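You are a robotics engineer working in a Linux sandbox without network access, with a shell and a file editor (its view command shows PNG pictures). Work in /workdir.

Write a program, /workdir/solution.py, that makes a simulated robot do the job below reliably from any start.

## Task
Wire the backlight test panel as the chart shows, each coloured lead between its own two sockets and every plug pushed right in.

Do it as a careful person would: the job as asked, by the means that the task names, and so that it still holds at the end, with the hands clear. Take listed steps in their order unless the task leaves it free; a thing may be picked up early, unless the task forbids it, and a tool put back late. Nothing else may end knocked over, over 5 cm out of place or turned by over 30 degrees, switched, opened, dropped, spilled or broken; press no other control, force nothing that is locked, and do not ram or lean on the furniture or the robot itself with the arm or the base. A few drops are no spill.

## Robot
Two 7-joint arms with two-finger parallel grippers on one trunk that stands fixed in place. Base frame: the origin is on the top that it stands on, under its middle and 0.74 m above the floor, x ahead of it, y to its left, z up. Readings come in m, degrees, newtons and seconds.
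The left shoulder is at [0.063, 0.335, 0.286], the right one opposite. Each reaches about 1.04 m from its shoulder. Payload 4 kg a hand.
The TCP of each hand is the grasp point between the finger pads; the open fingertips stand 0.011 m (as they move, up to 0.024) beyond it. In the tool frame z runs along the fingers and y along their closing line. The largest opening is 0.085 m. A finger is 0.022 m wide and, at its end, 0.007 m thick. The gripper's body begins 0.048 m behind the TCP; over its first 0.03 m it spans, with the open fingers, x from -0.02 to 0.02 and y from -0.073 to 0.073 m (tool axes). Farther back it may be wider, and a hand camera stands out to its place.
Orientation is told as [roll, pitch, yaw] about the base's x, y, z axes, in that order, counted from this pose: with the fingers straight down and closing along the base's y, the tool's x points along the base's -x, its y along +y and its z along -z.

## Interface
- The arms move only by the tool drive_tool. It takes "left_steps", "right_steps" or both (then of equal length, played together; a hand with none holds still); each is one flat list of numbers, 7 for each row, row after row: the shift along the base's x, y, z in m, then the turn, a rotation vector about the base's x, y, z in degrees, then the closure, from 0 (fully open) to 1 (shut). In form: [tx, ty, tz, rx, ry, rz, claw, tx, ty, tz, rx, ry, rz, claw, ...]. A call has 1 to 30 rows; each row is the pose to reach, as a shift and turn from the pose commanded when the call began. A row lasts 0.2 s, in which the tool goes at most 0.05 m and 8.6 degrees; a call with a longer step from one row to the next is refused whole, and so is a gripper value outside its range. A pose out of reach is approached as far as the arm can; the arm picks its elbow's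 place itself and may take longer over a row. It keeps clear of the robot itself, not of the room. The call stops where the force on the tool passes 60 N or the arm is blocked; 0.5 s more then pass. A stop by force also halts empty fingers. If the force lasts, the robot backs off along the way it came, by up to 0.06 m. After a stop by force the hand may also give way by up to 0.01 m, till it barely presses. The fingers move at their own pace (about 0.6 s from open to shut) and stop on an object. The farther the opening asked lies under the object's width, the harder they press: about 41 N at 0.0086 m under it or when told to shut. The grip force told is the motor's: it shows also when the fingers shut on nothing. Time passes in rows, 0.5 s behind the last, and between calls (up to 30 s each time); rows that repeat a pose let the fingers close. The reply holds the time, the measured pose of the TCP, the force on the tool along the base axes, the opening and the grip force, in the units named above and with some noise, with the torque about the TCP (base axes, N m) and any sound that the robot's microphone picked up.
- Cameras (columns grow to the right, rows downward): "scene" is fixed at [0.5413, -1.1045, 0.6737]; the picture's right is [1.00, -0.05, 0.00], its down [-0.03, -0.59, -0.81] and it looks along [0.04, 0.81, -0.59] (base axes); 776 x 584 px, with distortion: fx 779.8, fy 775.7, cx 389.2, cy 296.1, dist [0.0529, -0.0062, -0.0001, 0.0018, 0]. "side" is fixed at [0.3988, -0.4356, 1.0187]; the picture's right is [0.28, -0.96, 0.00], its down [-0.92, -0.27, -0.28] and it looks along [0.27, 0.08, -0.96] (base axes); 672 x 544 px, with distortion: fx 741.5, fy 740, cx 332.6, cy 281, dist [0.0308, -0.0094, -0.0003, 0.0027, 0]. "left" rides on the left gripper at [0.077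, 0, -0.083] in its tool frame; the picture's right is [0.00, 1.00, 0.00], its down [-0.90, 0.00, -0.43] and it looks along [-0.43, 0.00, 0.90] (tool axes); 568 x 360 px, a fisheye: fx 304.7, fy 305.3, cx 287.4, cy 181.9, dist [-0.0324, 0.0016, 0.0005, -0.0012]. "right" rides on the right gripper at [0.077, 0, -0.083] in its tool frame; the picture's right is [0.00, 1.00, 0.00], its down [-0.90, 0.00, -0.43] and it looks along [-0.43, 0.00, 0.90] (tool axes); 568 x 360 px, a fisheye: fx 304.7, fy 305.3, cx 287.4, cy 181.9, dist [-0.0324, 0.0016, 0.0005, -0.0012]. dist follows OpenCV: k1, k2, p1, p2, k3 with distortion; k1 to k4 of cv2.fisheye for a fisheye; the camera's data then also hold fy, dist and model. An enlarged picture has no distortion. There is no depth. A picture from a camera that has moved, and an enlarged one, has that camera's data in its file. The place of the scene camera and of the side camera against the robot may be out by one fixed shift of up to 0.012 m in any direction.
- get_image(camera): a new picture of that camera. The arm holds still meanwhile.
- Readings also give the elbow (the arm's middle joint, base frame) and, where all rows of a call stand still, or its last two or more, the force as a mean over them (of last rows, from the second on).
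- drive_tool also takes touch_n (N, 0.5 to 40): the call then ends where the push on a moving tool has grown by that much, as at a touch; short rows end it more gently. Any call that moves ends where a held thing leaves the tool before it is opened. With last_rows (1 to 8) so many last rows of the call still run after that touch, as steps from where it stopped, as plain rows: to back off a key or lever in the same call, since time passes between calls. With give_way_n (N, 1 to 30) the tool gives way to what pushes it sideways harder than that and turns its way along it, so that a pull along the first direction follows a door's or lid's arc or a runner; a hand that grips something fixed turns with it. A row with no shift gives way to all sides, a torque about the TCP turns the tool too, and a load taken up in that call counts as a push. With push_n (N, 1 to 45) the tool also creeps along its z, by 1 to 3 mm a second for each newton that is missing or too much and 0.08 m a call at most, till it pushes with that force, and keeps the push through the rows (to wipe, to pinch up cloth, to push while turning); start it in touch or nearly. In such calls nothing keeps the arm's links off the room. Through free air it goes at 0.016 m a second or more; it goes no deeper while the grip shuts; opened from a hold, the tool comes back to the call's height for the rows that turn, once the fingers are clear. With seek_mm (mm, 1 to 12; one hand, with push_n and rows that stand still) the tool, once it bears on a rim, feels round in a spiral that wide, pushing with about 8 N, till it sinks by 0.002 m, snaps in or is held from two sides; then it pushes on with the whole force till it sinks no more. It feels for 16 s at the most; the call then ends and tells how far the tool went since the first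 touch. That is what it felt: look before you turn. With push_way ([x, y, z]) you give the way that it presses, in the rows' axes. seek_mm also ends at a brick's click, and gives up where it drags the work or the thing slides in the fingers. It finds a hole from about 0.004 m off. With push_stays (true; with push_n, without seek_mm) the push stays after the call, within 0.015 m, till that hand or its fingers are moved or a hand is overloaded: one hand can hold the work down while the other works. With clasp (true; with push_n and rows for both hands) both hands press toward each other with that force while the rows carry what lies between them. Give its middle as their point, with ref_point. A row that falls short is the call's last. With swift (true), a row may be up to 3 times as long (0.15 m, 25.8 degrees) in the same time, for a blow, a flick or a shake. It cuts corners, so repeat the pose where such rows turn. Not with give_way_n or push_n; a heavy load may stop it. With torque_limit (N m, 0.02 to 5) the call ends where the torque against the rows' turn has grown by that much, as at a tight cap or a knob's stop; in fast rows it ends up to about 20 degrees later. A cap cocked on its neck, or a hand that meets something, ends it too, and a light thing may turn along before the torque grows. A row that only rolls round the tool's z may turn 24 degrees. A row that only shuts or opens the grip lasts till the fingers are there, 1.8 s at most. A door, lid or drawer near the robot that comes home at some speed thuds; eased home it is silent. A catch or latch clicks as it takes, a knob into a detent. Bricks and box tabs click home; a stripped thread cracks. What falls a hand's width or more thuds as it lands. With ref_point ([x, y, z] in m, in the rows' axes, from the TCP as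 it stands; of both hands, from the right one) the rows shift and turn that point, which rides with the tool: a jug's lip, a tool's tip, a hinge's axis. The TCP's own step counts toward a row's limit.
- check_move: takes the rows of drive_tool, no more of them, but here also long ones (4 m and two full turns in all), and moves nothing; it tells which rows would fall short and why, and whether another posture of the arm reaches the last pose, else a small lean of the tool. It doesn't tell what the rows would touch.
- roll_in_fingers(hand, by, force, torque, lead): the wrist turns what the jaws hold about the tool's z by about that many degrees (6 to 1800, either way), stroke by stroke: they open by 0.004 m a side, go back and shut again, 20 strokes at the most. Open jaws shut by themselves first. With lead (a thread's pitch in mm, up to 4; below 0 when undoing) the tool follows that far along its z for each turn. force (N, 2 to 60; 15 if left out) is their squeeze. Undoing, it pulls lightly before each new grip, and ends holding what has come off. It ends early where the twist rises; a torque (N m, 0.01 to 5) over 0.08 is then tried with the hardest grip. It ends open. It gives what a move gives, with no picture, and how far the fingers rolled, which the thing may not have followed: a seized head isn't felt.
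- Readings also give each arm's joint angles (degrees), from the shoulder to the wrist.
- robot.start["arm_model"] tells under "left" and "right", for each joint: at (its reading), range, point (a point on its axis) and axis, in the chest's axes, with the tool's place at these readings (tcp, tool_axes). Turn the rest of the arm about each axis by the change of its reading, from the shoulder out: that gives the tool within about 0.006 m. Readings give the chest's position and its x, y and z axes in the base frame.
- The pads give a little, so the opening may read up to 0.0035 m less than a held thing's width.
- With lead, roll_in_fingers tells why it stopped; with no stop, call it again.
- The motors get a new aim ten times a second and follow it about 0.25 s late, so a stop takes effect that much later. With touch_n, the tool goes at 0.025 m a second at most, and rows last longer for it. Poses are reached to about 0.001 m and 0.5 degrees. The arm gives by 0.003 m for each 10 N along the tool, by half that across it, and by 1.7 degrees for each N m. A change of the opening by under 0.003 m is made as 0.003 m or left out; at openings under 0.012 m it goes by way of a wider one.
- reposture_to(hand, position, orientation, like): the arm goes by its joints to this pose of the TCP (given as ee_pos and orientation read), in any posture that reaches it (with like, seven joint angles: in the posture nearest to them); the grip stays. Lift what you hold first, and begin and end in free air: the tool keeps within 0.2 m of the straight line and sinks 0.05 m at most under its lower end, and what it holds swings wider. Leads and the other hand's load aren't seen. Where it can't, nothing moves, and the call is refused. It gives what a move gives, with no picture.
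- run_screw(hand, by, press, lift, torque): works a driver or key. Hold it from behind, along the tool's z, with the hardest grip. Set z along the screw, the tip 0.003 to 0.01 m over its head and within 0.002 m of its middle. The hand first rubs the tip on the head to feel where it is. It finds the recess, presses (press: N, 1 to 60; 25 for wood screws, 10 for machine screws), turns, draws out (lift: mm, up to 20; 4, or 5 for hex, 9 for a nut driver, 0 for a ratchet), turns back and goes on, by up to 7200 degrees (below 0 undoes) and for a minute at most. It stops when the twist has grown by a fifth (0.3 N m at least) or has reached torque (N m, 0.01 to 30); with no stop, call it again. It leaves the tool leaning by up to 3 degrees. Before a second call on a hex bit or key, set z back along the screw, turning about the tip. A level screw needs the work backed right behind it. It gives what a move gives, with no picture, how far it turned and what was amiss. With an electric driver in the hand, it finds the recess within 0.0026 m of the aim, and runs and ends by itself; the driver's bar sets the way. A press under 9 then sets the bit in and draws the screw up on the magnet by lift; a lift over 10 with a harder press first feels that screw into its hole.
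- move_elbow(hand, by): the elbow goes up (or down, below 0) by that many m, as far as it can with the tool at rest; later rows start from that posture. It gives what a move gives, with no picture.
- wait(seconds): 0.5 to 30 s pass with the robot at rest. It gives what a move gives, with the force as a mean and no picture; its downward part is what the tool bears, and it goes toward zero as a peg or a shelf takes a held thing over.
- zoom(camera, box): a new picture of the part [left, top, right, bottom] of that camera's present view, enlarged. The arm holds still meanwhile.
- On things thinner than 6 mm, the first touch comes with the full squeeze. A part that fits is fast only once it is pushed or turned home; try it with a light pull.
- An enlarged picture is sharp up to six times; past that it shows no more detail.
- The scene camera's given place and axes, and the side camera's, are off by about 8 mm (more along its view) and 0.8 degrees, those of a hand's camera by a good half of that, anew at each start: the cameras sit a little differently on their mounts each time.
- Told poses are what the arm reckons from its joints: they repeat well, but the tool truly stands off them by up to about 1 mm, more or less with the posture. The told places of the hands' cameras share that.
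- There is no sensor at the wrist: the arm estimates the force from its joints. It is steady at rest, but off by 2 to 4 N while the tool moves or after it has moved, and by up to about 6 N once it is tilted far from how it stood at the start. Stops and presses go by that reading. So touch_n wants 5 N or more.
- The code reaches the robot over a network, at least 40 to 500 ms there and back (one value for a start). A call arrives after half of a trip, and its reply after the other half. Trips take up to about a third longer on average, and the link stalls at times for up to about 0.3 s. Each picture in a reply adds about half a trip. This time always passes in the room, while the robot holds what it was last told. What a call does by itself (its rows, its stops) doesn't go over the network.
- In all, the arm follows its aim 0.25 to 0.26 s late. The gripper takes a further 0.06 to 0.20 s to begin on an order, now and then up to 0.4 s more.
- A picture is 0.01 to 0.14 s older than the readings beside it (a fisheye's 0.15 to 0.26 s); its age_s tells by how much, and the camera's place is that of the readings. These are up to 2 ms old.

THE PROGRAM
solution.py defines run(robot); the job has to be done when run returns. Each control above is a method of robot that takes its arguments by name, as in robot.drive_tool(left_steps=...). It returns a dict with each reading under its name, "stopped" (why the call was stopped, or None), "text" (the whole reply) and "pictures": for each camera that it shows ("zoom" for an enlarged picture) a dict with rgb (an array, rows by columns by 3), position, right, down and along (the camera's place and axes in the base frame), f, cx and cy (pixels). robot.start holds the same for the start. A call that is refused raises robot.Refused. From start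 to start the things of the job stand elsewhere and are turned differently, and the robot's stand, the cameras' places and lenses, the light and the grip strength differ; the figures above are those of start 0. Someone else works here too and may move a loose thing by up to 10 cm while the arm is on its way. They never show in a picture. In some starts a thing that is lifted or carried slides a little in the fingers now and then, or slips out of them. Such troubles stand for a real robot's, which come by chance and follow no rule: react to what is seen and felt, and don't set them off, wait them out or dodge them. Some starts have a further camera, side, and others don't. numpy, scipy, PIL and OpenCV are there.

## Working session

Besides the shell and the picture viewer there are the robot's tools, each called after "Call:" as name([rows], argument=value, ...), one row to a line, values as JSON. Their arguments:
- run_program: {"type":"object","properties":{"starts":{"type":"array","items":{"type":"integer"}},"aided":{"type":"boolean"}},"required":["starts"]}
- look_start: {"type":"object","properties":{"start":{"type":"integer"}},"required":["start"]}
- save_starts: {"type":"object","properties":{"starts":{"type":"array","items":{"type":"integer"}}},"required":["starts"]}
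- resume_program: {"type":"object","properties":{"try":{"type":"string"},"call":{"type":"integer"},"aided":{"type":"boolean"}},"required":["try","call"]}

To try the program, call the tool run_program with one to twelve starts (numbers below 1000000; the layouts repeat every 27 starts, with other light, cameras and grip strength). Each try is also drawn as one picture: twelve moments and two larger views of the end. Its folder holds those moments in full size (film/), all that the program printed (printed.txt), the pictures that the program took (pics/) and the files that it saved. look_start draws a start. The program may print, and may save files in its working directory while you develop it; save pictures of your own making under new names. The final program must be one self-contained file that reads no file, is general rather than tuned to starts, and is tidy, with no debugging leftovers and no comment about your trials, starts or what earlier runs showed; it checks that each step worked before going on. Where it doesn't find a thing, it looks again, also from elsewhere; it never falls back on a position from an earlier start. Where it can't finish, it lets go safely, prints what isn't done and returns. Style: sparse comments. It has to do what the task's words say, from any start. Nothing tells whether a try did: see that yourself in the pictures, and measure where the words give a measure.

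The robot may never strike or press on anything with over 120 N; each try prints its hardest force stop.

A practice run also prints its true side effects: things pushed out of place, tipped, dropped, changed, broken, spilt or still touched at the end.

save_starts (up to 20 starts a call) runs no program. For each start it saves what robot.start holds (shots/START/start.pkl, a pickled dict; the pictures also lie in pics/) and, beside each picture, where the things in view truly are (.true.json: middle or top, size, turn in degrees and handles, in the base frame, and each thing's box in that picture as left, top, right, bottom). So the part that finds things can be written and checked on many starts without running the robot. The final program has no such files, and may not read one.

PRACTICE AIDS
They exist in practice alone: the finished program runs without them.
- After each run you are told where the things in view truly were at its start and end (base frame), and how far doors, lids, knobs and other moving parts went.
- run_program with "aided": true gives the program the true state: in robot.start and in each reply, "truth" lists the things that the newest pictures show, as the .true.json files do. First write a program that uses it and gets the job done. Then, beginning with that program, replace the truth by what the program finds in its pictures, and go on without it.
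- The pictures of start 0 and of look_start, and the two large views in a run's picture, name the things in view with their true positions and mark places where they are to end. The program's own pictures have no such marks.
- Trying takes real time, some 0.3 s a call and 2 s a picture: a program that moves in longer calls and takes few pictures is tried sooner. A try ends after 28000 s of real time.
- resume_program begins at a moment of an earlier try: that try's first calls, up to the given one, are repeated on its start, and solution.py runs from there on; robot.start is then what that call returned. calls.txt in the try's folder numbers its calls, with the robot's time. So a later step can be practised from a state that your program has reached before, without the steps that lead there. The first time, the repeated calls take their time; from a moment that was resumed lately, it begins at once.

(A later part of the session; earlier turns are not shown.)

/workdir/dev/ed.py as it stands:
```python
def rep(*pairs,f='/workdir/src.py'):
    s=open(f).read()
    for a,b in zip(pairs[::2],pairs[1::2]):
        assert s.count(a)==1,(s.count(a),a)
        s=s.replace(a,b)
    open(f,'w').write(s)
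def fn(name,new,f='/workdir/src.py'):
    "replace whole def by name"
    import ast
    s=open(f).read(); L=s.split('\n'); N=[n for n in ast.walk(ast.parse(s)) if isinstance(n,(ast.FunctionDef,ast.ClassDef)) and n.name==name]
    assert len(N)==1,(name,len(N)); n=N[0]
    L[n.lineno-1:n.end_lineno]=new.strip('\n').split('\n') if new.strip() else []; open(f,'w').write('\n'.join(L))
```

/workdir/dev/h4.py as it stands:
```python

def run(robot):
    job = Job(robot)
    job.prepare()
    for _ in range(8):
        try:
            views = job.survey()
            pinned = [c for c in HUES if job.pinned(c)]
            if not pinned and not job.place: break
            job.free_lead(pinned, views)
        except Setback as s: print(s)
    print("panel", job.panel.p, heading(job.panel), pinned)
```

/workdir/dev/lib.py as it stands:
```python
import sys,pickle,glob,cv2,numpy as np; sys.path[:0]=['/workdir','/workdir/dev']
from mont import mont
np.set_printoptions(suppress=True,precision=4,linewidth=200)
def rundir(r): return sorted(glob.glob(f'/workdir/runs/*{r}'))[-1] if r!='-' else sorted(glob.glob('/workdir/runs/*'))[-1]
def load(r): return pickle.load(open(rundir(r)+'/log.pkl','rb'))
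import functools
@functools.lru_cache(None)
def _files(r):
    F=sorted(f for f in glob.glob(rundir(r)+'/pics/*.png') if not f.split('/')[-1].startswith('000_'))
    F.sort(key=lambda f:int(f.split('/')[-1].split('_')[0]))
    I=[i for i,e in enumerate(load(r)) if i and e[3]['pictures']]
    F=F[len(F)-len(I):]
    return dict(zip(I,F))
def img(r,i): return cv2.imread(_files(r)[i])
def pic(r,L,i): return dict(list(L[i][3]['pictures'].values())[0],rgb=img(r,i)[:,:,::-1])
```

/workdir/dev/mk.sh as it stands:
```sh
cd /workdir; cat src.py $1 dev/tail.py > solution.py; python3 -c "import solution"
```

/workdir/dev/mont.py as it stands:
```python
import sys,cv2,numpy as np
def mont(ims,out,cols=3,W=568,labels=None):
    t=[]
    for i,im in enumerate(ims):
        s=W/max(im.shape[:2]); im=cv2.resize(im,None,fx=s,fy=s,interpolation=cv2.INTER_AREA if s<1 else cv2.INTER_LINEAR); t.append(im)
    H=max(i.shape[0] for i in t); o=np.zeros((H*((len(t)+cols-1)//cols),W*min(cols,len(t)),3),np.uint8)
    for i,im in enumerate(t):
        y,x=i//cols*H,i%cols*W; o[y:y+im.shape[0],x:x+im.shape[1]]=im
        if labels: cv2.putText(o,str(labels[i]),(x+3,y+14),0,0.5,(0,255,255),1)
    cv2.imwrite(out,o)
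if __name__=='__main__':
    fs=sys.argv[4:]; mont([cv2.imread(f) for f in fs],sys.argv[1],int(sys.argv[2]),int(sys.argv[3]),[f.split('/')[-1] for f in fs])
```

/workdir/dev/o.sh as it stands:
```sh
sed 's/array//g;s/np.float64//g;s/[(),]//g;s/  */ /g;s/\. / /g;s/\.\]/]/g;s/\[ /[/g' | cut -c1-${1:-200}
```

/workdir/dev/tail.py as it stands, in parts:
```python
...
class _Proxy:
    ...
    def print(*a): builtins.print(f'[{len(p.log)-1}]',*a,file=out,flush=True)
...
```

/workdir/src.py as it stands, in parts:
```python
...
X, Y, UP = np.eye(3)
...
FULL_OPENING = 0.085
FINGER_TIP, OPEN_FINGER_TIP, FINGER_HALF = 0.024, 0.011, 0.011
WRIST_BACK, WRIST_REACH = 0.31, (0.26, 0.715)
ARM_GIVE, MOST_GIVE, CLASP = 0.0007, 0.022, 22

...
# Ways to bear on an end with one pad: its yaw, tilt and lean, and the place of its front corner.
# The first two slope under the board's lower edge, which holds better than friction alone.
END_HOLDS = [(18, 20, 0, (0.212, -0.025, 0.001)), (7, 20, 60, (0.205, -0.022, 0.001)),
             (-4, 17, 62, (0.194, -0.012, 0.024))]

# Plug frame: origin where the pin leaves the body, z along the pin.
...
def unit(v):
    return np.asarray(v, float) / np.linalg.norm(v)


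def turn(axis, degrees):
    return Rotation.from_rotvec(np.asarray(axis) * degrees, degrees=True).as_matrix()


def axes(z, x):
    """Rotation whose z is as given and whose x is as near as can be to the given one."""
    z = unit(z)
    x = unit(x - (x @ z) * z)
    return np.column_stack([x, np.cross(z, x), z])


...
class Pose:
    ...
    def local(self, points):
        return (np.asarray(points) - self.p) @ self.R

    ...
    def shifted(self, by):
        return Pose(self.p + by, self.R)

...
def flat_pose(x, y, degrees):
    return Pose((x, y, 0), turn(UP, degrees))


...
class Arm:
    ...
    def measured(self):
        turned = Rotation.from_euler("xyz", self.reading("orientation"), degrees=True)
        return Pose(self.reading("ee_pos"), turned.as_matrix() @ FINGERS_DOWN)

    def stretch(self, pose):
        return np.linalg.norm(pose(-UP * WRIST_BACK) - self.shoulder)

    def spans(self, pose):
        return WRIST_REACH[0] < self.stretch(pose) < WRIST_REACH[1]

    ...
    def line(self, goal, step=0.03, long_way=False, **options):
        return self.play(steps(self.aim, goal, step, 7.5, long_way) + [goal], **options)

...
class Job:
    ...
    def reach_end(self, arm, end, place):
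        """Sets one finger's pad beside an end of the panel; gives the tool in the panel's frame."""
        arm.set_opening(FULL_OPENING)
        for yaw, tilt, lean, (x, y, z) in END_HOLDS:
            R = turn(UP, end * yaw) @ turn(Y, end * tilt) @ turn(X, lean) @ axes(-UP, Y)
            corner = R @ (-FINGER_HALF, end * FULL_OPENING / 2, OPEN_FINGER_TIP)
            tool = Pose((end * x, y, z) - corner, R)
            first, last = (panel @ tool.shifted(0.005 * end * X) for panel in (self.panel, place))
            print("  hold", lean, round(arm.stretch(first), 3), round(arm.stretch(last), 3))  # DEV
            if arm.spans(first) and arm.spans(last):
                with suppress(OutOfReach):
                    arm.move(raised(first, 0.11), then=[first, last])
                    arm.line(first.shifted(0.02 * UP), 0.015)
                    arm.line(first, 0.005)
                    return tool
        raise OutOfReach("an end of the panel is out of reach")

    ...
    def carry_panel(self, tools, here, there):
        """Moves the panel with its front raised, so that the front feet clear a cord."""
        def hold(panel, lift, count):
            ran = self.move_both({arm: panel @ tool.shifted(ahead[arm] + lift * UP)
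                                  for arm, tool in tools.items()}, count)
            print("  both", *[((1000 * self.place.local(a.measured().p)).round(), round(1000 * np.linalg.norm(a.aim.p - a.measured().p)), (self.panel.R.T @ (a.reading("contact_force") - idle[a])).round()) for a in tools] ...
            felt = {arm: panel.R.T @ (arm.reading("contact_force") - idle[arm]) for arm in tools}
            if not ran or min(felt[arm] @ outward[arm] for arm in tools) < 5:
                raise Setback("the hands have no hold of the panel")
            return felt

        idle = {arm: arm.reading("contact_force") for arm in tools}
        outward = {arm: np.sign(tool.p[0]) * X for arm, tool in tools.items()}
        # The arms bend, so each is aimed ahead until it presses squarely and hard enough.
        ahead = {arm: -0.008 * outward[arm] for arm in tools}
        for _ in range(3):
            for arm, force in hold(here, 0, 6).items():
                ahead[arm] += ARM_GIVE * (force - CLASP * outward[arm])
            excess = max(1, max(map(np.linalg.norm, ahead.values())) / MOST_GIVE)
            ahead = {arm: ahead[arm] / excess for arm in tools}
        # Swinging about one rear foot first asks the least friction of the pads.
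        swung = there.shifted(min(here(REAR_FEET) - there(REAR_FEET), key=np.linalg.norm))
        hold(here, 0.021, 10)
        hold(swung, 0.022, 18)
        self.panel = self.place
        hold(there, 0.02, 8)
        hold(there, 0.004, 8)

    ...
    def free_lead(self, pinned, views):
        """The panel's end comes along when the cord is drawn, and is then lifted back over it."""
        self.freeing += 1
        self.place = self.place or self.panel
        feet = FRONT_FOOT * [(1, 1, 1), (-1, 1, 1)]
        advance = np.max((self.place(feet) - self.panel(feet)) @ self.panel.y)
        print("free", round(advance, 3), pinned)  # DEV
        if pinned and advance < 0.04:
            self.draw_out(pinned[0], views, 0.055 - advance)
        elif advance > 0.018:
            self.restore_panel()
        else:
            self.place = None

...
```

```bash
cd /workdir && for d in runs/048_*; do echo == $d; grep -v -e calib -e "'red'" -e " pre " -e " turn " $d/out.txt | sh dev/o.sh 160; done
```

```text
== runs/048_start109
[44] free 0.0 ['yellow']
[63] draw [1.6971 -0.0044 0.5 ] None
[78] free 0.033 []
[78] hold 0 0.62 0.611
[84] hold 0 0.862 0.856
[84] hold 60 0.748 0.718
[84] hold 62 0.673 0.644
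[89] both [-161 -57 26] 5 [-10 2 3] [166 -18 52] 8 [14 6 -4] 
[90] both [-160 -57 25] 13 [-24 1 6] [165 -18 52] 15 [19 4 -2] 
[91] both [-160 -57 25] 14 [-19 1 0] [165 -18 51] 18 [20 1 -1] 
[92] both [-163 -55 25] 0 [0 2 -0] [163 -18 66] 0 [2 -0 -2] stopped in row 10 left hand:
[98] the hands have no hold of the panel
[103] free 0.031 []
[103] hold 0 0.617 0.611
[108] hold 0 0.858 0.856
[108] hold 60 0.74 0.718
[108] hold 62 0.665 0.644
[113] both [-164 -56 26] 5 [-12 -0 2] [164 -23 50] 9 [13 3 -4] 
[114] both [-163 -56 25] 12 [-24 1 4] [163 -23 50] 15 [20 3 -2] 
[115] both [-163 -56 25] 11 [-20 0 -0] [163 -22 50] 17 [20 1 -0] 
[116] both [-165 -55 34] 21 [-19 0 -11] [162 -25 64] 19 [23 1 -10] 
[117] both [-162 -32 51] 3 [-4 -0 -2] [140 -15 69] 2 [2 1 3] 
[123] the hands have no hold of the panel
[128] free 0.027 []
[128] hold 0 0.612 0.611
[133] hold 0 0.849 0.856
[133] hold 60 0.727 0.718
[133] hold 62 0.652 0.644
[138] both [-169 -53 26] 5 [-12 -1 3] [159 -29 51] 9 [12 4 -4] 
[139] both [-168 -53 25] 12 [-25 -1 4] [158 -28 50] 15 [21 7 -3] 
[140] both [-169 -53 26] 11 [-19 -0 -0] [158 -28 50] 18 [18 -0 1] 
[141] both [-170 -52 34] 22 [-19 -1 -9] [157 -30 64] 21 [22 1 -9] 
[142] both [-166 -42 50] 6 [-9 -4 -3] [136 -19 69] 1 [1 1 2] 
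[148] the hands have no hold of the panel
[159] free 0.021 []
[159] hold 0 0.607 0.611
[164] hold 0 0.842 0.856
[164] hold 60 0.713 0.718
[164] hold 62 0.639 0.644
[169] both [-175 -46 26] 5 [-10 1 2] [153 -32 51] 8 [12 3 -2] 
[170] both [-174 -46 25] 13 [-23 -1 5] [153 -32 50] 15 [20 4 -3] 
[171] both [-174 -46 25] 13 [-21 -0 0] [153 -32 50] 18 [18 1 -1] 
[172] both [-176 -45 33] 24 [-17 2 -9] [152 -34 64] 21 [23 -1 -9] 
[173] both [-177 -44 38] 21 [-18 -1 -9] [151 -33 66] 21 [22 -1 -8] 
[174] both [-163 -24 49] 7 [-11 -3 -1] [139 -5 69] 3 [0 -2 4] 
[180] the hands have no hold of the panel
[191] free 0.014 []
[196] panel [0.6839 -0.3013 0 ] -45.052972678101085 []
== runs/048_start141
[44] free 0.0 ['yellow']
[64] draw [5.5721 7.5764 -3.6 ] None
[79] free 0.062 ['yellow']
[79] hold 0 0.621 0.607
[85] hold 0 0.856 0.85
[85] hold 60 0.762 0.712
[85] hold 62 0.686 0.638
[90] both [-158 -84 25] 6 [-10 0 2] [166 -22 52] 9 [16 5 -3] 
[91] both [-157 -84 24] 14 [-23 1 5] [165 -21 52] 14 [19 2 -2] 
[92] both [-157 -84 24] 14 [-20 0 0] [166 -21 51] 17 [23 2 -1] 
[93] both [-159 -83 25] 0 [-1 -1 -1] [164 -21 66] 0 [2 2 -1] stopped in row 10 left hand:
[99] the hands have no hold of the panel
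[104] free 0.06 ['yellow']
[104] hold 0 0.619 0.607
[109] hold 0 0.853 0.85
[109] hold 60 0.757 0.712
[109] hold 62 0.681 0.638
[114] both [-160 -83 25] 5 [-13 2 4] [165 -25 52] 9 [14 5 -3] 
[115] both [-159 -82 24] 12 [-22 1 3] [164 -25 51] 15 [22 5 -3] 
[116] both [-159 -82 25] 13 [-20 0 0] [164 -25 51] 17 [15 -3 2] 
[117] both [-162 -81 26] 30 [-18 -1 -9] [162 -28 67] 19 [22 -1 -7] 
[118] both [-173 -28 30] 24 [-4 -0 -14] [132 -15 70] 1 [0 0 3] 
[124] the hands have no hold of the panel
[135] free 0.009 ['yellow']
[154] draw [5.2125 5.8103 -3.8 ] None
[169] free 0.046 ['yellow']
[169] hold 0 0.619 0.607
[174] hold 0 0.852 0.85
[174] hold 60 0.744 0.712
[174] hold 62 0.669 0.638
[179] both [-160 -70 25] 6 [-12 -1 2] [168 -30 51] 9 [14 3 -4] 
[180] both [-159 -70 24] 12 [-24 2 3] [168 -30 51] 15 [19 2 -3] 
[181] both [-159 -70 25] 12 [-20 0 0] [167 -30 50] 18 [22 2 -1] 
[182] both [-161 -69 25] 28 [-15 -1 -9] [166 -31 63] 18 [18 -2 -7] 
[183] both [-171 -35 25] 0 [0 1 -1] [149 -25 71] 0 [0 -1 0] stopped in row 18 left hand:
[189] the hands have no hold of the panel
[200] free 0.015 ['yellow']
[219] draw [5.1418 6.1581 -4.3 ] None
[234] free 0.047 ['yellow']
[234] hold 0 0.619 0.607
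[239] hold 0 0.849 0.85
[239] hold 60 0.74 0.712
[239] hold 62 0.664 0.638
[244] both [-160 -71 25] 6 [-11 0 4] [168 -33 51] 9 [13 4 -3] 
[245] both [-159 -70 24] 13 [-23 1 4] [167 -33 51] 15 [21 4 -3] 
[246] both [-159 -70 24] 14 [-20 0 0] [167 -32 51] 17 [17 -1 1] 
[247] both [-162 -69 24] 32 [-17 -1 -10] [164 -35 65] 18 [20 -3 -8] 
[248] both [-166 -40 26] 29 [-5 -2 -14] [141 -23 70] 1 [-0 -0 3] 
[254] the hands have no hold of the panel
[265] free 0.019 ['yellow']
[284] draw [3.4687 7.9106 -4.4 ] None
[288] panel [0.6796 -0.3115 0 ] -45.99997001630961 ['yellow']
== runs/048_start142
[44] free 0.0 ['yellow']
[64] draw [-5.6527 5.3784 -2 ] None
[79] free 0.052 ['yellow']
[79] hold 0 0.605 0.613
[84] hold 0 0.808 0.857
[84] hold 60 0.651 0.718
[84] hold 62 0.58 0.645
[89] both [-186 -28 26] 7 [-14 -1 5] [142 -62 51] 8 [10 5 -3] 
[90] both [-186 -27 25] 12 [-22 -0 4] [142 -61 51] 16 [17 3 -2] 
[91] both [-186 -27 25] 14 [-20 0 1] [142 -61 50] 20 [19 2 -2] 
[92] both [-188 -27 28] 29 [-13 3 -9] [139 -62 64] 19 [18 -2 -9] 
[93] both [-175 -32 26] 0 [-2 2 -1] [137 -9 70] 0 [-1 -2 2] stopped in row 18 left hand:
[99] the hands have no hold of the panel
[110] free 0.049 ['yellow']
[110] hold 0 0.613 0.613
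[115] hold 0 0.818 0.857
[115] hold 60 0.666 0.718
[115] hold 62 0.594 0.645
[120] both [-177 -31 25] 6 [-10 1 2] [152 -61 50] 8 [10 3 -5] 
[121] both [-176 -31 24] 14 [-25 -0 8] [151 -61 50] 17 [18 4 -2] 
[122] both [-176 -31 25] 14 [-19 1 -0] [151 -61 50] 20 [19 1 -1] 
[123] both [-178 -30 27] 0 [0 3 -2] [149 -62 62] 0 [0 1 -3] stopped in row 10 left hand:
[129] the hands have no hold of the panel
[134] free 0.054 ['yellow']
[134] hold 0 0.612 0.613
[140] hold 0 0.813 0.857
[140] hold 60 0.659 0.718
[140] hold 62 0.587 0.645
[145] both [-179 -31 25] 6 [-14 -2 5] [149 -65 52] 8 [11 4 -3] 
[146] both [-179 -31 25] 12 [-23 -1 5] [149 -64 51] 17 [17 3 -1] 
[147] both [-179 -31 25] 13 [-19 0 0] [149 -64 51] 20 [20 3 -1] 
[148] both [-179 -31 34] 24 [-16 0 -9] [148 -65 64] 22 [21 -1 -11] 
[149] both [-162 -32 51] 10 [-18 -4 2] [144 -13 70] 2 [1 -3 3] 
[155] the hands have no hold of the panel
[160] free 0.044 ['yellow']
[160] hold 0 0.614 0.613
[165] hold 0 0.823 0.857
[165] hold 60 0.675 0.718
[165] hold 62 0.602 0.645
[170] both [-175 -33 25] 6 [-10 2 4] [154 -57 51] 8 [12 5 -4] 
[171] both [-174 -33 24] 14 [-25 -2 6] [154 -56 50] 16 [16 3 -2] 
[172] both [-174 -33 25] 14 [-20 1 1] [154 -56 50] 20 [20 1 -2] 
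[173] both [-177 -32 25] 0 [2 2 -4] [152 -57 63] 0 [0 1 -4] stopped in row 10 left hand:
[179] the hands have no hold of the panel
[184] free 0.048 ['yellow']
[184] hold 0 0.612 0.613
[189] hold 0 0.819 0.857
[189] hold 60 0.668 0.718
[189] hold 62 0.596 0.645
[194] both [-177 -32 27] 6 [-15 -1 4] [152 -59 52] 8 [11 4 -4] 
[195] both [-177 -32 27] 11 [-21 -0 4] [151 -59 51] 17 [18 4 -3] 
[196] both [-177 -32 27] 12 [-22 0 1] [151 -58 51] 20 [18 0 -1] 
[197] both [-172 -34 51] 5 [-10 -1 0] [147 -59 66] 18 [18 -2 -8] 
[198] both [-163 -32 51] 8 [-18 -1 -3] [143 -15 70] 2 [-1 -2 4] 
[204] the hands have no hold of the panel
[209] free 0.049 ['yellow']
[209] hold 0 0.615 0.613
[214] hold 0 0.82 0.857
[214] hold 60 0.67 0.718
[214] hold 62 0.597 0.645
[219] both [-176 -35 27] 7 [-14 -1 3] [153 -62 52] 8 [10 4 -4] 
[220] both [-175 -35 26] 12 [-23 -1 4] [153 -61 52] 16 [19 4 -3] 
[221] both [-175 -35 26] 12 [-21 -0 1] [153 -61 51] 19 [20 1 -1] 
[222] both [-176 -34 35] 21 [-15 1 -9] [152 -62 63] 20 [20 -3 -12] 
[223] both [-160 -36 51] 8 [-17 -2 -2] [147 -16 69] 2 [1 -3 -0] 
[229] the hands have no hold of the panel
[234] free 0.047 ['yellow']
[234] hold 0 0.617 0.613
[239] hold 0 0.824 0.857
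[239] hold 60 0.677 0.718
[239] hold 62 0.604 0.645
[244] both [-173 -37 27] 6 [-14 -1 3] [157 -60 52] 8 [11 3 -3] 
[245] both [-172 -37 26] 12 [-24 -1 3] [156 -59 51] 16 [19 4 -3] 
[246] both [-172 -37 27] 11 [-20 0 1] [156 -59 51] 19 [19 0 0] 
[247] both [-174 -37 32] 24 [-19 -0 -8] [154 -62 64] 20 [20 -2 -12] 
[248] both [-157 -38 54] 6 [-16 -3 3] [147 -20 70] 2 [1 -3 0] 
[254] the hands have no hold of the panel
[254] panel [0.6773 -0.3152 0 ] -50.66757120682851 ['yellow']
== runs/048_start159
[44] free 0.0 ['yellow']
[64] draw [-5.7381 6.5585 -4.7 ] None
[79] free 0.055 ['yellow']
[79] hold 0 0.6 0.609
[84] hold 0 0.799 0.85
[84] hold 60 0.645 0.714
[89] both [-187 -27 25] 6 [-12 1 4] [150 -82 30] 6 [10 3 -6] 
[90] both [-186 -27 24] 13 [-23 -1 4] [150 -82 29] 15 [19 3 -4] 
[91] both [-186 -27 25] 14 [-20 0 0] [150 -81 29] 18 [18 -0 1] 
[92] both [-187 -26 34] 24 [-18 2 -8] [149 -83 40] 19 [23 -0 -12] 
[93] both [-172 -26 43] 17 [-21 -2 -5] [168 -38 40] 22 [23 -1 -13] 
[94] both [-171 -24 42] 17 [-21 -3 -4] [169 -31 38] 22 [23 -5 -13] 
[95] both [-171 -25 34] 13 [-25 -4 6] [169 -32 29] 22 [27 -6 -8] 
[106] free 0.003 []
[111] panel [0.6906 -0.2961 0 ] -45.065273827925296 []
== runs/048_start186
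[44] free 0.0 ['yellow']
[64] draw [-7.1425 10.7946 -1 ] None
[79] free 0.055 ['yellow']
[79] hold 0 0.6 0.608
[84] hold 0 0.801 0.852
[84] hold 60 0.647 0.715
[84] hold 62 0.574 0.642
[89] both [-186 -28 25] 6 [-15 -1 4] [142 -64 51] 8 [10 3 -4] 
[90] both [-186 -28 25] 11 [-20 -0 2] [141 -64 51] 16 [17 3 -2] 
[91] both [-186 -28 25] 13 [-23 -0 1] [141 -63 50] 20 [20 2 -1] 
[92] both [-188 -27 30] 25 [-14 1 -10] [139 -63 65] 19 [18 -2 -10] 
[93] both [-175 -31 25] 0 [-2 -1 -1] [137 -10 70] 0 [-1 -1 0] stopped in row 18 left hand:
[99] the hands have no hold of the panel
[110] free 0.052 ['yellow']
[110] hold 0 0.609 0.608
[115] hold 0 0.811 0.852
[115] hold 60 0.661 0.715
[115] hold 62 0.588 0.642
[120] both [-177 -32 25] 7 [-13 -1 5] [151 -64 51] 8 [7 2 -3] 
[121] both [-177 -31 25] 13 [-25 -2 3] [151 -64 50] 18 [19 4 -3] 
[122] both [-177 -31 25] 13 [-20 0 -0] [151 -64 50] 21 [20 2 0] 
[123] both [-179 -31 28] 28 [-15 0 -10] [149 -65 65] 20 [19 -0 -9] 
[124] both [-166 -35 25] 0 [-2 0 -1] [146 -15 70] 0 [-0 -2 1] stopped in row 18 left hand:
[130] the hands have no hold of the panel
[141] free 0.052 ['yellow']
[141] hold 0 0.617 0.608
[146] hold 0 0.819 0.852
[146] hold 60 0.672 0.715
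[146] hold 62 0.599 0.642
[151] both [-168 -36 25] 6 [-14 0 3] [161 -65 51] 8 [11 4 -4] 
[152] both [-168 -35 25] 12 [-21 0 2] [160 -64 51] 16 [19 4 -3] 
[153] both [-168 -35 25] 12 [-23 -1 1] [160 -64 50] 19 [19 2 0] 
[154] both [-170 -34 26] 29 [-12 2 -10] [158 -64 64] 18 [17 -2 -10] 
[155] both [-162 -37 24] 0 [-1 2 -3] [154 -18 69] 0 [-1 -2 0] stopped in row 18 left hand:
[161] the hands have no hold of the panel
[166] free 0.053 ['yellow']
[166] hold 0 0.621 0.608
[171] hold 0 0.821 0.852
[171] hold 60 0.675 0.715
[171] hold 62 0.602 0.642
[176] both [-164 -38 26] 6 [-14 -4 6] [165 -67 51] 9 [10 4 -3] 
[177] both [-164 -38 25] 12 [-22 -1 4] [164 -67 51] 17 [17 3 -2] 
[178] both [-164 -38 25] 14 [-21 -1 1] [164 -67 51] 21 [21 2 -1] 
[179] both [-167 -39 25] 0 [-3 -0 -1] [162 -66 64] 0 [1 1 -3] stopped in row 10 left hand:
[185] the hands have no hold of the panel
[190] free 0.057 ['yellow']
[190] hold 0 0.618 0.608
[195] hold 0 0.816 0.852
[195] hold 60 0.669 0.715
[195] hold 62 0.597 0.642
[200] both [-167 -38 26] 6 [-12 -3 4] [161 -70 51] 8 [9 2 -4] 
[201] both [-167 -38 25] 14 [-24 -3 5] [161 -70 51] 17 [21 5 -4] 
[202] both [-167 -38 25] 14 [-19 1 0] [161 -69 50] 19 [18 -1 -0] 
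[203] both [-168 -39 31] 26 [-17 -1 -6] [160 -72 62] 22 [21 -2 -12] 
[204] both [-150 -41 49] 10 [-15 -4 -1] [156 -24 69] 4 [-1 -4 1] 
[210] the hands have no hold of the panel
[221] free 0.038 ['yellow']
[240] draw [-3.3708 9.1519 0.5 ] None
[249] free 0.048 ['yellow']
[249] hold 0 0.619 0.608
[254] hold 0 0.825 0.852
[254] hold 60 0.684 0.715
[254] hold 62 0.61 0.642
[259] both [-164 -41 25] 6 [-12 -2 4] [165 -63 51] 9 [14 5 -3] 
[260] both [-164 -41 25] 13 [-22 -1 3] [165 -62 51] 15 [20 3 -2] 
[261] both [-164 -41 25] 13 [-21 -0 0] [165 -61 51] 17 [18 -1 0] 
[262] both [-165 -42 32] 24 [-15 -1 -7] [164 -64 65] 20 [20 -1 -9] 
[263] both [-149 -42 52] 7 [-15 -2 4] [156 -25 70] 1 [-0 -2 1] 
[269] the hands have no hold of the panel
[269] panel [0.674 -0.3246 0 ] -49.983898560161045 ['yellow']
```

```bash
cd /workdir/dev && cat > t40.py <<'E'
from lib import *
from src import *
def jac(st,hand,q):
    m=st['arm_model'][hand]; ch=Pose(st['chest position'],np.transpose(st['chest axes']))
    T=Pose(); A=[];P=[]
    for p,a,at,qi in zip(m['point'],m['axis'],m['at'],q):
        A.append(T.R@a);P.append(T(p)); R=turn(unit(a),qi-at); T=T@Pose(np.array(p)-R@p,R)
    tcp=T(m['tcp']); return np.array([[*np.cross(a,tcp-p),*a] for a,p in zip(A,P)]).T, ch(np.array(P)), np.array(A)
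if __name__=='__main__':
  for r,I in (('048_start141',[113,115,116,117,118,246,247,248]),('047_start159',[10,16,18,20,22]),('048_start159',[88,91,92,93])):
    L=load(r); st=load('048_start'+r[-3:])[0][3]
    for h in ('left','right'):
      print(r,h)
      for i in I:
        q=L[i][3]
        J,P,A=jac(st,h,q[h+'_joint angles'])
        print(i,np.array(q[h+'_joint angles']),'ori',q[h+'_orientation'],'Fz',q[h+'_contact_force'][2],'tau',(J.T@np.r_[q[h+'_contact_force'],q[h+'_ft_torque']]).round(1))
  print(st['arm_model']['left']['axis'][0],st['arm_model']['left']['range'])
E
python3 t40.py | sh o.sh
```

```text
048_start141 left
113 [68.6 63.9 39.7 67.1 -53.4 45.2 -54.3] ori [19.9 0.0 -144.9] Fz 1.4 tau [-0.7 -0.9 0.6 -0.1 -0.1 -0.1 -0.1]
115 [67.5 66 40.9 61.7 -51.7 49.9 -58.5] ori [17.9 -0.4 -144.0] Fz 3.7 tau [2.1 3.1 -3.1 7.9 1.2 6.6 -0.5]
116 [67.5 65.9 40.7 61.9 -51.8 49.7 -58.2] ori [18.1 -0.5 -144.1] Fz 1.1 tau [2.6 4.3 -3.8 7.6 0.9 6.3 -0.6]
117 [67.5 65.6 40.8 62.1 -51.2 50.2 -58.5] ori [17.5 -0.4 -144.1] Fz -8.4 tau [3 9.7 -5.4 8.7 0.7 5.9 -0.5]
118 [60.6 62.4 36.1 67.3 -53.6 48 -39.1] ori [19.1 -0.3 -153.2] Fz -13.5 tau [0.1 9.7 -2.4 5.3 0.7 1.6 -0.1]
246 [65.3 65.9 39.7 60.9 -51.4 51 -53.9] ori [17.4 -0.4 -147.5] Fz 0.8 tau [1.5 4.6 -2.8 7.8 1.3 5.9 -0.5]
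247 [65.2 65.7 39.6 61.1 -51 51.4 -53.9] ori [16.9 -0.4 -147.5] Fz -9.5 tau [2.3 10.3 -4.6 8.7 1 5.4 -0.4]
248 [60.9 64 36 63.6 -51.6 49.8 -43.6] ori [18.1 -0.7 -152.6] Fz -13.2 tau [1.2 9.6 -3.3 5 0.2 2 -0.2]
048_start141 right
113 [-46 91.6 -64.7 42.7 2.7 59.4 76.9] ori [-33.3 57.6 -159.4] Fz -1.6 tau [-0.4 0.3 0.3 -1 0.1 -0.6 0.1]
115 [-48.1 90.7 -64.8 48.2 2.8 54.6 77.8] ori [-30.8 58.5 -158.3] Fz -4.7 tau [-4.8 -3 -0.6 -10.7 0 -7.5 0.4]
116 [-48.4 90.9 -65.9 48.9 4.5 53.8 76.6] ori [-30.6 58.3 -158.6] Fz 0.8 tau [-7.5 -5 -1 -9.5 -0 -5.4 0.3]
117 [-49.3 89 -65.7 51 4.2 53.3 75.1] ori [-31.0 57.9 -159.2] Fz -8.6 tau [-8.9 -1.1 3 -12.6 1.8 -8.1 0.3]
118 [-53.5 86.4 -65.2 68.5 2.8 34.8 71.1] ori [-32.8 57.8 -167.6] Fz 1.5 tau [-0.5 -1.4 -1.5 -1.8 -0.4 -0.9 0.2]
246 [-50.8 88.6 -62.1 55.6 -0.7 46.6 78.2] ori [-30.0 58.4 -162.0] Fz 0.4 tau [-7.5 -5.5 -1.2 -11.1 -0.2 -6.4 0.5]
247 [-51.4 86.6 -61.9 57.3 -1.1 46.4 76.5] ori [-30.6 57.8 -162.8] Fz -8.6 tau [-10.1 -0.8 3.9 -12.6 1.5 -7.5 0.2]
248 [-53.4 85.2 -62.3 67.3 -2.4 36.2 75 ] ori [-32.6 57.9 -167.8] Fz 2.5 tau [-0.9 -2.2 -1.8 -2.2 -0.4 -1 0.3]
047_start159 left
10 [52.9 58.7 20.7 70.8 -42.5 40.9 -33.8] ori [20.1 0.0 -160.7] Fz 0.0 tau [0.5 -0.1 -0.5 -0.3 -0.3 0 -0.1]
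16 [53.6 60.1 22.5 67.5 -41.1 44.6 -37.6] ori [18.2 -0.7 -159.8] Fz 0.2 tau [-1.8 5.4 0.7 9.3 2.2 4.9 -0.5]
18 [53.4 60 22.2 67.5 -41.1 44.8 -37.5] ori [18.3 -0.9 -159.8] Fz -6.7 tau [-1.9 9.6 0.4 10.8 2.3 4.8 -0.5]
20 [53.4 59.5 22.4 67.4 -40.8 45.4 -37.7] ori [18.3 -1.0 -159.9] Fz -8.1 tau [-2.2 9.9 0.7 10.2 2.4 4.3 -0.4]
22 [53.5 58.9 22.7 67.3 -40.4 46.1 -38.2] ori [18.2 -0.9 -159.9] Fz -8.2 tau [-2.3 10.4 0.7 11 2.7 4.8 -0.3]
047_start159 right
10 [-47.2 80.5 -34.4 57.1 -34.2 55.9 94.1] ori [-35.8 54.5 -166.0] Fz 0.0 tau [0.5 0.4 -0.4 0.6 -0.2 0.2 -0.1]
16 [-48.2 79.8 -35.3 60.4 -34.7 52.4 96.2] ori [-33.8 55.2 -165.4] Fz -2.0 tau [-8.7 -4.5 2 -10.8 -1.6 -6.2 0.2]
18 [-48.2 79.3 -35.2 60.7 -34.7 52.1 95.8] ori [-33.6 54.8 -165.4] Fz -7.8 tau [-9.2 -1.3 5.1 -9.9 -0.3 -7 0.2]
20 [-48.2 78.3 -35.2 61.6 -34.8 51.6 95.2] ori [-33.4 54.5 -165.6] Fz -7.4 tau [-8.7 -1.1 5.1 -9.5 -0.3 -7.1 -0 ]
22 [-48.3 77.6 -35.2 62.1 -34.9 51.6 94.8] ori [-33.5 54.5 -165.7] Fz -7.7 tau [-8.7 -0.8 5.3 -9.2 -0.2 -6.9 0 ]
048_start159 left
88 [53.2 58.2 21 72.1 -42.9 40.5 -33 ] ori [19.9 0.1 -160.9] Fz -0.3 tau [0.2 0.1 -0.2 -0.2 -0.2 -0.1 -0.1]
91 [53.8 60.2 23 67.3 -41.3 45 -37.6] ori [18.0 -0.6 -159.7] Fz 0.3 tau [-1.8 5.4 0.6 9.3 2 5.1 -0.7]
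92 [53.6 59.4 23 67 -40.8 46.2 -37.9] ori [17.9 -0.9 -159.9] Fz -8.5 tau [-2.5 10.2 0.8 10.5 2.4 4.4 -0.4]
93 [56.1 60.4 27 64.1 -40.6 47.4 -48.5] ori [17.8 -0.6 -151.8] Fz -5.0 tau [-0.5 8.6 -1 10.5 2.1 5.8 -0.3]
048_start159 right
88 [-47 80.8 -34 55.7 -34.2 56.8 93.6] ori [-35.8 54.4 -166.1] Fz 3.6 tau [1.7 -1.7 -2 0.4 -0.6 0.8 0.1]
91 [-48.4 79.4 -35.3 61.4 -35 51.3 96.8] ori [-32.8 55.1 -165.0] Fz 4.4 tau [-7 -7 -0.6 -9.5 -2.1 -4.3 0.4]
92 [-48.7 77.8 -35.2 62.5 -35.1 51.4 95.4] ori [-33.6 54.6 -165.9] Fz -8.2 tau [-9.2 -0.9 5.6 -9.8 -0.1 -7.2 0.2]
93 [-39.2 84.3 -32.5 39.2 -30.8 67.1 87.8] ori [-33.1 54.3 -157.9] Fz -9.0 tau [-11.1 0.1 5.9 -8.5 1.5 -7.6 0.2]
[0.0 0.0 -1.0] [[-175.0 175.0] [-126.0 126.0] [-175.0 175.0] [2.0 145.0] [-175.0 175.0] [-117.0 117.0] [-175.0 175.0]]
```

```bash
cd /workdir/dev && cat > t41.py <<'E'
from lib import *
from src import *
sh=np.array([.063,-.335,.286])
PS=[flat_pose(.6686,-.325,-35.26),flat_pose(.675,-.316,-38.2),flat_pose(.6966,-.2934,-45)@Pose((0,.006,0))]
for yaw,tilt,lean,y in [(7,20,60,-.022),(7,20,64,-.022),(5,20,64,-.024),(4,20,66,-.024),(3,20,66,-.025),(2,20,66,-.026),(1,20,66,-.026),(1,22,66,-.026),(0,22,68,-.026),(3,18,66,-.026),(2,22,70,-.025)]:
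    R = turn(UP, yaw) @ turn(Y, tilt) @ turn(X, lean) @ axes(-UP, Y)
    tool = Pose((.205, y, .007*np.sin(np.radians(tilt))) - R @ (-FINGER_HALF, FULL_OPENING / 2, OPEN_FINGER_TIP), R)
    a=tool((-FINGER_HALF,-FULL_OPENING/2,OPEN_FINGER_TIP)); e=a+tool.x*(.042-a[2])/tool.x[2]
    body=tool([(-.02,.073,-.048),(-.056,.016,-.086)])
    print(yaw,tilt,lean,'alpha',round(np.degrees(np.arctan2(tool.x[0],tool.x[2])),1),'clear',round(1000*(-.022-e[1]),1),'stretch',[round(float(np.linalg.norm((P@tool.shifted(.004*X))(-UP*WRIST_BACK)-sh)),3) for P in PS],(1000*body).round().ravel())
E
python3 t41.py | sh o.sh
```

```text
7 20 60 alpha 16.0 clear 2.8 stretch [0.76 0.745 0.714] [248 -73 12 196 -130 20]
7 20 64 alpha 16.6 clear 3.8 stretch [0.757 0.741 0.709] [246 -74 9 194 -131 13]
5 20 64 alpha 17.6 clear 3.2 stretch [0.747 0.731 0.699] [245 -78 9 190 -133 13]
4 20 66 alpha 18.3 clear 2.3 stretch [0.74 0.724 0.692] [243 -79 7 187 -132 10]
3 20 66 alpha 18.7 clear 2.0 stretch [0.735 0.719 0.687] [242 -81 7 185 -133 10]
2 20 66 alpha 19.1 clear 1.7 stretch [0.73 0.714 0.682] [241 -82 7 183 -134 10]
1 20 66 alpha 19.6 clear 0.3 stretch [0.725 0.709 0.677] [240 -83 7 181 -133 10]
1 22 66 alpha 21.6 clear 1.7 stretch [0.73 0.714 0.682] [240 -83 6 182 -133 11]
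0 22 68 alpha 22.0 clear 0.7 stretch [0.723 0.707 0.674] [238 -84 4 178 -133 8]
3 18 66 alpha 16.7 clear 1.7 stretch [0.73 0.714 0.681] [242 -82 8 185 -134 9]
2 22 70 alpha 21.3 clear 2.7 stretch [0.731 0.715 0.682] [240 -82 2 181 -132 4]
```

```bash
cd /workdir/dev && cat > e38.py <<'E'
from ed import *
rep('0.0007, 0.022, 22','0.0007, 0.02, 18',
'''# The first two slope under the board's lower edge, which holds better than friction alone.
END_HOLDS = [(18, 20, 0, (0.212, -0.025, 0.001)), (7, 20, 60, (0.205, -0.022, 0.001)),
             (-4, 17, 62, (0.194, -0.012, 0.024))]
''','''# The pad slopes under the board's lower edge, since friction alone would not lift the panel.
END_HOLDS = [(32, 23, -2, 0.217, -0.036), (6, 21, 61, 0.205, -0.022), (1, 21, 63, 0.205, -0.026)]
''',
'for yaw, tilt, lean, (x, y, z) in END_HOLDS','for yaw, tilt, lean, x, y in END_HOLDS',
'Pose((end * x, y, z) - corner, R)','Pose((end * x, y, 0) - corner, R)',
'if arm.spans(first) and arm.spans(last):','if max(arm.stretch(first), arm.stretch(last)) < FULL_STRETCH:',
'WRIST_BACK, WRIST_REACH = 0.31, (0.26, 0.715)','WRIST_BACK, WRIST_REACH, FULL_STRETCH = 0.31, (0.26, 0.715), 0.731',
'0.055 - advance','0.05 - advance','pinned and advance < 0.04:','pinned and advance < 0.036:',
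'''            print("  hold", lean, round(arm.stretch(first), 3), round(arm.stretch(last), 3))  # DEV
''','',
'''                    arm.line(first, 0.005)
''','''                    arm.line(first, 0.005)
                    print("  hold", lean, round(arm.stretch(first), 3), round(arm.stretch(last), 3))  # DEV
''',
'''((1000 * self.place.local(a.measured().p)).round(), round''','''((1000 * panel.local(a.measured()((-FINGER_HALF, outward[a][0] * FULL_OPENING / 2, OPEN_FINGER_TIP)))).round(), round''',
'hold(here, 0.021, 10)','hold(here, 0.02, 10)')
E
python3 e38.py && cd .. && sed -i 's/range(8)/range(4)/' dev/h4.py && sh dev/mk.sh dev/h4.py
```

```text
(no output)
```

Call:
run_program(starts=[141,142,186])

```text
start 141: the program ran to its end; ended at 141 s after 112 calls; force stops 0; side effects: none; picture: runs/049_start141/film.png
truly, at the start (base frame, m): red patch lead middle [0.722, -0.446, 0.003]; red banana plug middle [0.582, -0.336, 0.006], turned 109.0 degrees; red banana plug middle [0.862, -0.557, 0.006], turned 121.0 degrees; yellow patch lead middle [0.603, -0.234, 0.003]; yellow banana plug middle [0.517, -0.077, 0.006], turned 119.0 degrees; yellow banana plug middle [0.69, -0.39, 0.006], turned 111.0 degrees; green patch lead middle [0.529, -0.382, 0.003]; green banana plug middle [0.419, -0.241, 0.006], turned 90.0 degrees; green banana plug middle [0.639, -0.522, 0.006], turned 83.0 degrees; blue patch lead middle [0.605, -0.432, 0.003]; blue banana plug middle [0.484, -0.3, 0.006], turned -148.0 degrees; blue banana plug middle [0.728, -0.561, 0.006], turned 145.0 degrees
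truly, at the end (base frame, m): red patch lead middle [0.722, -0.446, 0.003]; red banana plug middle [0.582, -0.336, 0.006], turned 126.0 degrees; red banana plug middle [0.862, -0.557, 0.006], turned 133.0 degrees; yellow patch lead middle [0.58, -0.259, 0.004]; yellow banana plug middle [0.441, -0.238, 0.014], turned 127.0 degrees; yellow banana plug middle [0.692, -0.391, 0.006], turned -167.0 degrees; green patch lead middle [0.529, -0.382, 0.003]; green banana plug middle [0.419, -0.241, 0.006], turned -154.0 degrees; green banana plug middle [0.639, -0.522, 0.006], turned 82.0 degrees; blue patch lead middle [0.605, -0.432, 0.003]; blue banana plug middle [0.484, -0.3, 0.006], turned 58.0 degrees; blue banana plug middle [0.728, -0.561, 0.006], turned 145.0 degrees; backlight test panel middle [0.709, -0.272, 0.028], turned -45.0 degrees

start 142: the program ran to its end; ended at 145 s after 111 calls; force stops 0; side effects: none; picture: runs/049_start142/film.png
truly, at the start (base frame, m): red patch lead middle [0.595, -0.433, 0.003]; red banana plug middle [0.463, -0.312, 0.006], turned 123.0 degrees; red banana plug middle [0.726, -0.554, 0.006], turned 129.0 degrees; yellow patch lead middle [0.741, -0.381, 0.002]; yellow banana plug middle [0.584, -0.295, 0.006], turned 129.0 degrees; yellow banana plug middle [0.897, -0.467, 0.007], turned 152.0 degrees; green patch lead middle [0.5, -0.433, 0.003]; green banana plug middle [0.376, -0.304, 0.006], turned 120.0 degrees; green banana plug middle [0.624, -0.561, 0.006], turned 116.0 degrees; blue patch lead middle [0.565, -0.306, 0.003]; blue banana plug middle [0.438, -0.182, 0.006], turned 159.0 degrees; blue banana plug middle [0.692, -0.431, 0.006], turned 169.0 degrees
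truly, at the end (base frame, m): red patch lead middle [0.595, -0.433, 0.003]; red banana plug middle [0.463, -0.312, 0.006], turned 123.0 degrees; red banana plug middle [0.726, -0.554, 0.006], turned 129.0 degrees; yellow patch lead middle [0.72, -0.398, 0.003]; yellow banana plug middle [0.583, -0.294, 0.006], turned 66.0 degrees; yellow banana plug middle [0.784, -0.543, 0.007], turned -62.0 degrees; green patch lead middle [0.5, -0.433, 0.003]; green banana plug middle [0.376, -0.304, 0.006], turned 120.0 degrees; green banana plug middle [0.624, -0.561, 0.006], turned 116.0 degrees; blue patch lead middle [0.565, -0.306, 0.003]; blue banana plug middle [0.438, -0.182, 0.006], turned 159.0 degrees; blue banana plug middle [0.692, -0.431, 0.006], turned 169.0 degrees; backlight test panel middle [0.718, -0.273, 0.028], turned -45.0 degrees; wiring chart middle [0.837, -0.153, 0.133], turned -45.0 degrees

start 186: the program ran to its end; ended at 184 s after 111 calls; force stops 0; side effects: none; picture: runs/049_start186/film.png
truly, at the start (base frame, m): red patch lead middle [0.501, -0.333, 0.004]; red banana plug middle [0.388, -0.195, 0.006], turned -165.0 degrees; red banana plug middle [0.611, -0.474, 0.006], turned 80.0 degrees; yellow patch lead middle [0.765, -0.389, 0.003]; yellow banana plug middle [0.607, -0.305, 0.006], turned -179.0 degrees; yellow banana plug middle [0.923, -0.472, 0.006], turned 154.0 degrees; green patch lead middle [0.644, -0.487, 0.005]; green banana plug middle [0.477, -0.476, 0.006], turned 45.0 degrees; green banana plug middle [0.802, -0.565, 0.006], turned -145.0 degrees; blue patch lead middle [0.547, -0.386, 0.003]; blue banana plug middle [0.387, -0.307, 0.006], turned 168.0 degrees; blue banana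 plug middle [0.707, -0.465, 0.006], turned 165.0 degrees
truly, at the end (base frame, m): red patch lead middle [0.501, -0.333, 0.004]; red banana plug middle [0.388, -0.195, 0.006], turned -165.0 degrees; red banana plug middle [0.611, -0.474, 0.006], turned 71.0 degrees; yellow patch lead middle [0.727, -0.418, 0.003]; yellow banana plug middle [0.604, -0.303, 0.006], turned 107.0 degrees; yellow banana plug middle [0.767, -0.568, 0.007], turned -134.0 degrees; green patch lead middle [0.647, -0.487, 0.006]; green banana plug middle [0.477, -0.476, 0.006], turned 45.0 degrees; green banana plug middle [0.805, -0.565, 0.006], turned -173.0 degrees; blue patch lead middle [0.547, -0.386, 0.003]; blue banana plug middle [0.387, -0.307, 0.006], turned 168.0 degrees; blue banana plug middle [0.707, -0.465, 0.006], turned 165.0 degrees; backlight test panel middle [0.712, -0.274, 0.028], turned -46.0 degrees
```

```bash
cd /workdir && for d in runs/049_*; do echo == $d; grep -v -e calib -e "'red'" -e " pre " -e " turn " -e " draw " $d/out.txt | sh dev/o.sh 160; done
```

```text
== runs/049_start141
[44] free 0.0 ['yellow']
[79] free 0.056 ['yellow']
[85] hold -2 0.613 0.605
[89] hold 63 0.73 0.681
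[90] both [-216 -36 2] 6 [-12 1 4] [204 -27 2] 7 [15 6 -5] 
[91] both [-215 -36 2] 10 [-16 1 2] [204 -27 2] 11 [14 0 -0] 
[92] both [-215 -37 2] 11 [-19 1 3] [204 -27 2] 13 [22 4 -3] 
[93] both [-216 -36 10] 21 [-10 0 -12] [203 -27 10] 11 [13 -2 -7] 
[94] both [-217 -39 12] 21 [-12 -2 -11] [203 -25 13] 10 [12 -1 -7] 
[95] both [-217 -38 9] 22 [-12 -2 -12] [203 -27 12] 10 [10 -2 -6] 
[96] both [-217 -37 2] 15 [-18 -1 -4] [203 -26 6] 13 [7 -6 7] 
[107] free 0.0 []
[112] panel [0.6867 -0.2934 0 ] -44.74873157235335 []
== runs/049_start142
[44] free 0.0 ['yellow']
[79] free 0.049 ['yellow']
[84] hold -2 0.606 0.611
[88] hold 61 0.653 0.715
[89] both [-216 -36 3] 6 [-12 1 6] [204 -24 2] 7 [10 2 -5] 
[90] both [-216 -36 3] 11 [-15 0 3] [204 -24 2] 13 [14 2 -2] 
[91] both [-215 -36 3] 13 [-19 0 1] [204 -24 2] 16 [17 1 0] 
[92] both [-216 -35 15] 18 [-15 0 -12] [203 -25 11] 16 [18 1 -15] 
[93] both [-215 -35 21] 15 [-16 -1 -5] [204 -30 10] 20 [21 -1 -17] 
[94] both [-215 -41 20] 14 [-17 -4 -6] [204 -31 9] 20 [20 -4 -17] 
[95] both [-215 -40 12] 11 [-19 -4 5] [204 -30 2] 19 [17 -5 -5] 
[106] free 0.001 []
[111] panel [0.697 -0.294 0 ] -45.34665130710592 []
== runs/049_start186
[44] free 0.0 ['yellow']
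[79] free 0.051 ['yellow']
[84] hold -2 0.6 0.605
[88] hold 61 0.649 0.712
[89] both [-216 -36 2] 6 [-12 1 5] [204 -23 2] 6 [10 3 -3] 
[90] both [-216 -36 3] 10 [-18 -0 4] [204 -23 2] 12 [15 3 -2] 
[91] both [-215 -36 3] 11 [-16 0 0] [204 -22 2] 15 [15 -0 0] 
[92] both [-216 -35 14] 18 [-15 2 -10] [203 -24 13] 16 [18 2 -12] 
[93] both [-216 -35 17] 17 [-16 -1 -9] [203 -29 14] 18 [19 -2 -11] 
[94] both [-215 -41 17] 16 [-16 -2 -6] [203 -31 14] 20 [19 -7 -9] 
[95] both [-215 -39 3] 14 [-17 -1 -5] [203 -31 1] 20 [19 -7 -6] 
[106] free 0.004 []
[111] panel [0.6897 -0.2955 0 ] -45.73539106010485 []
```

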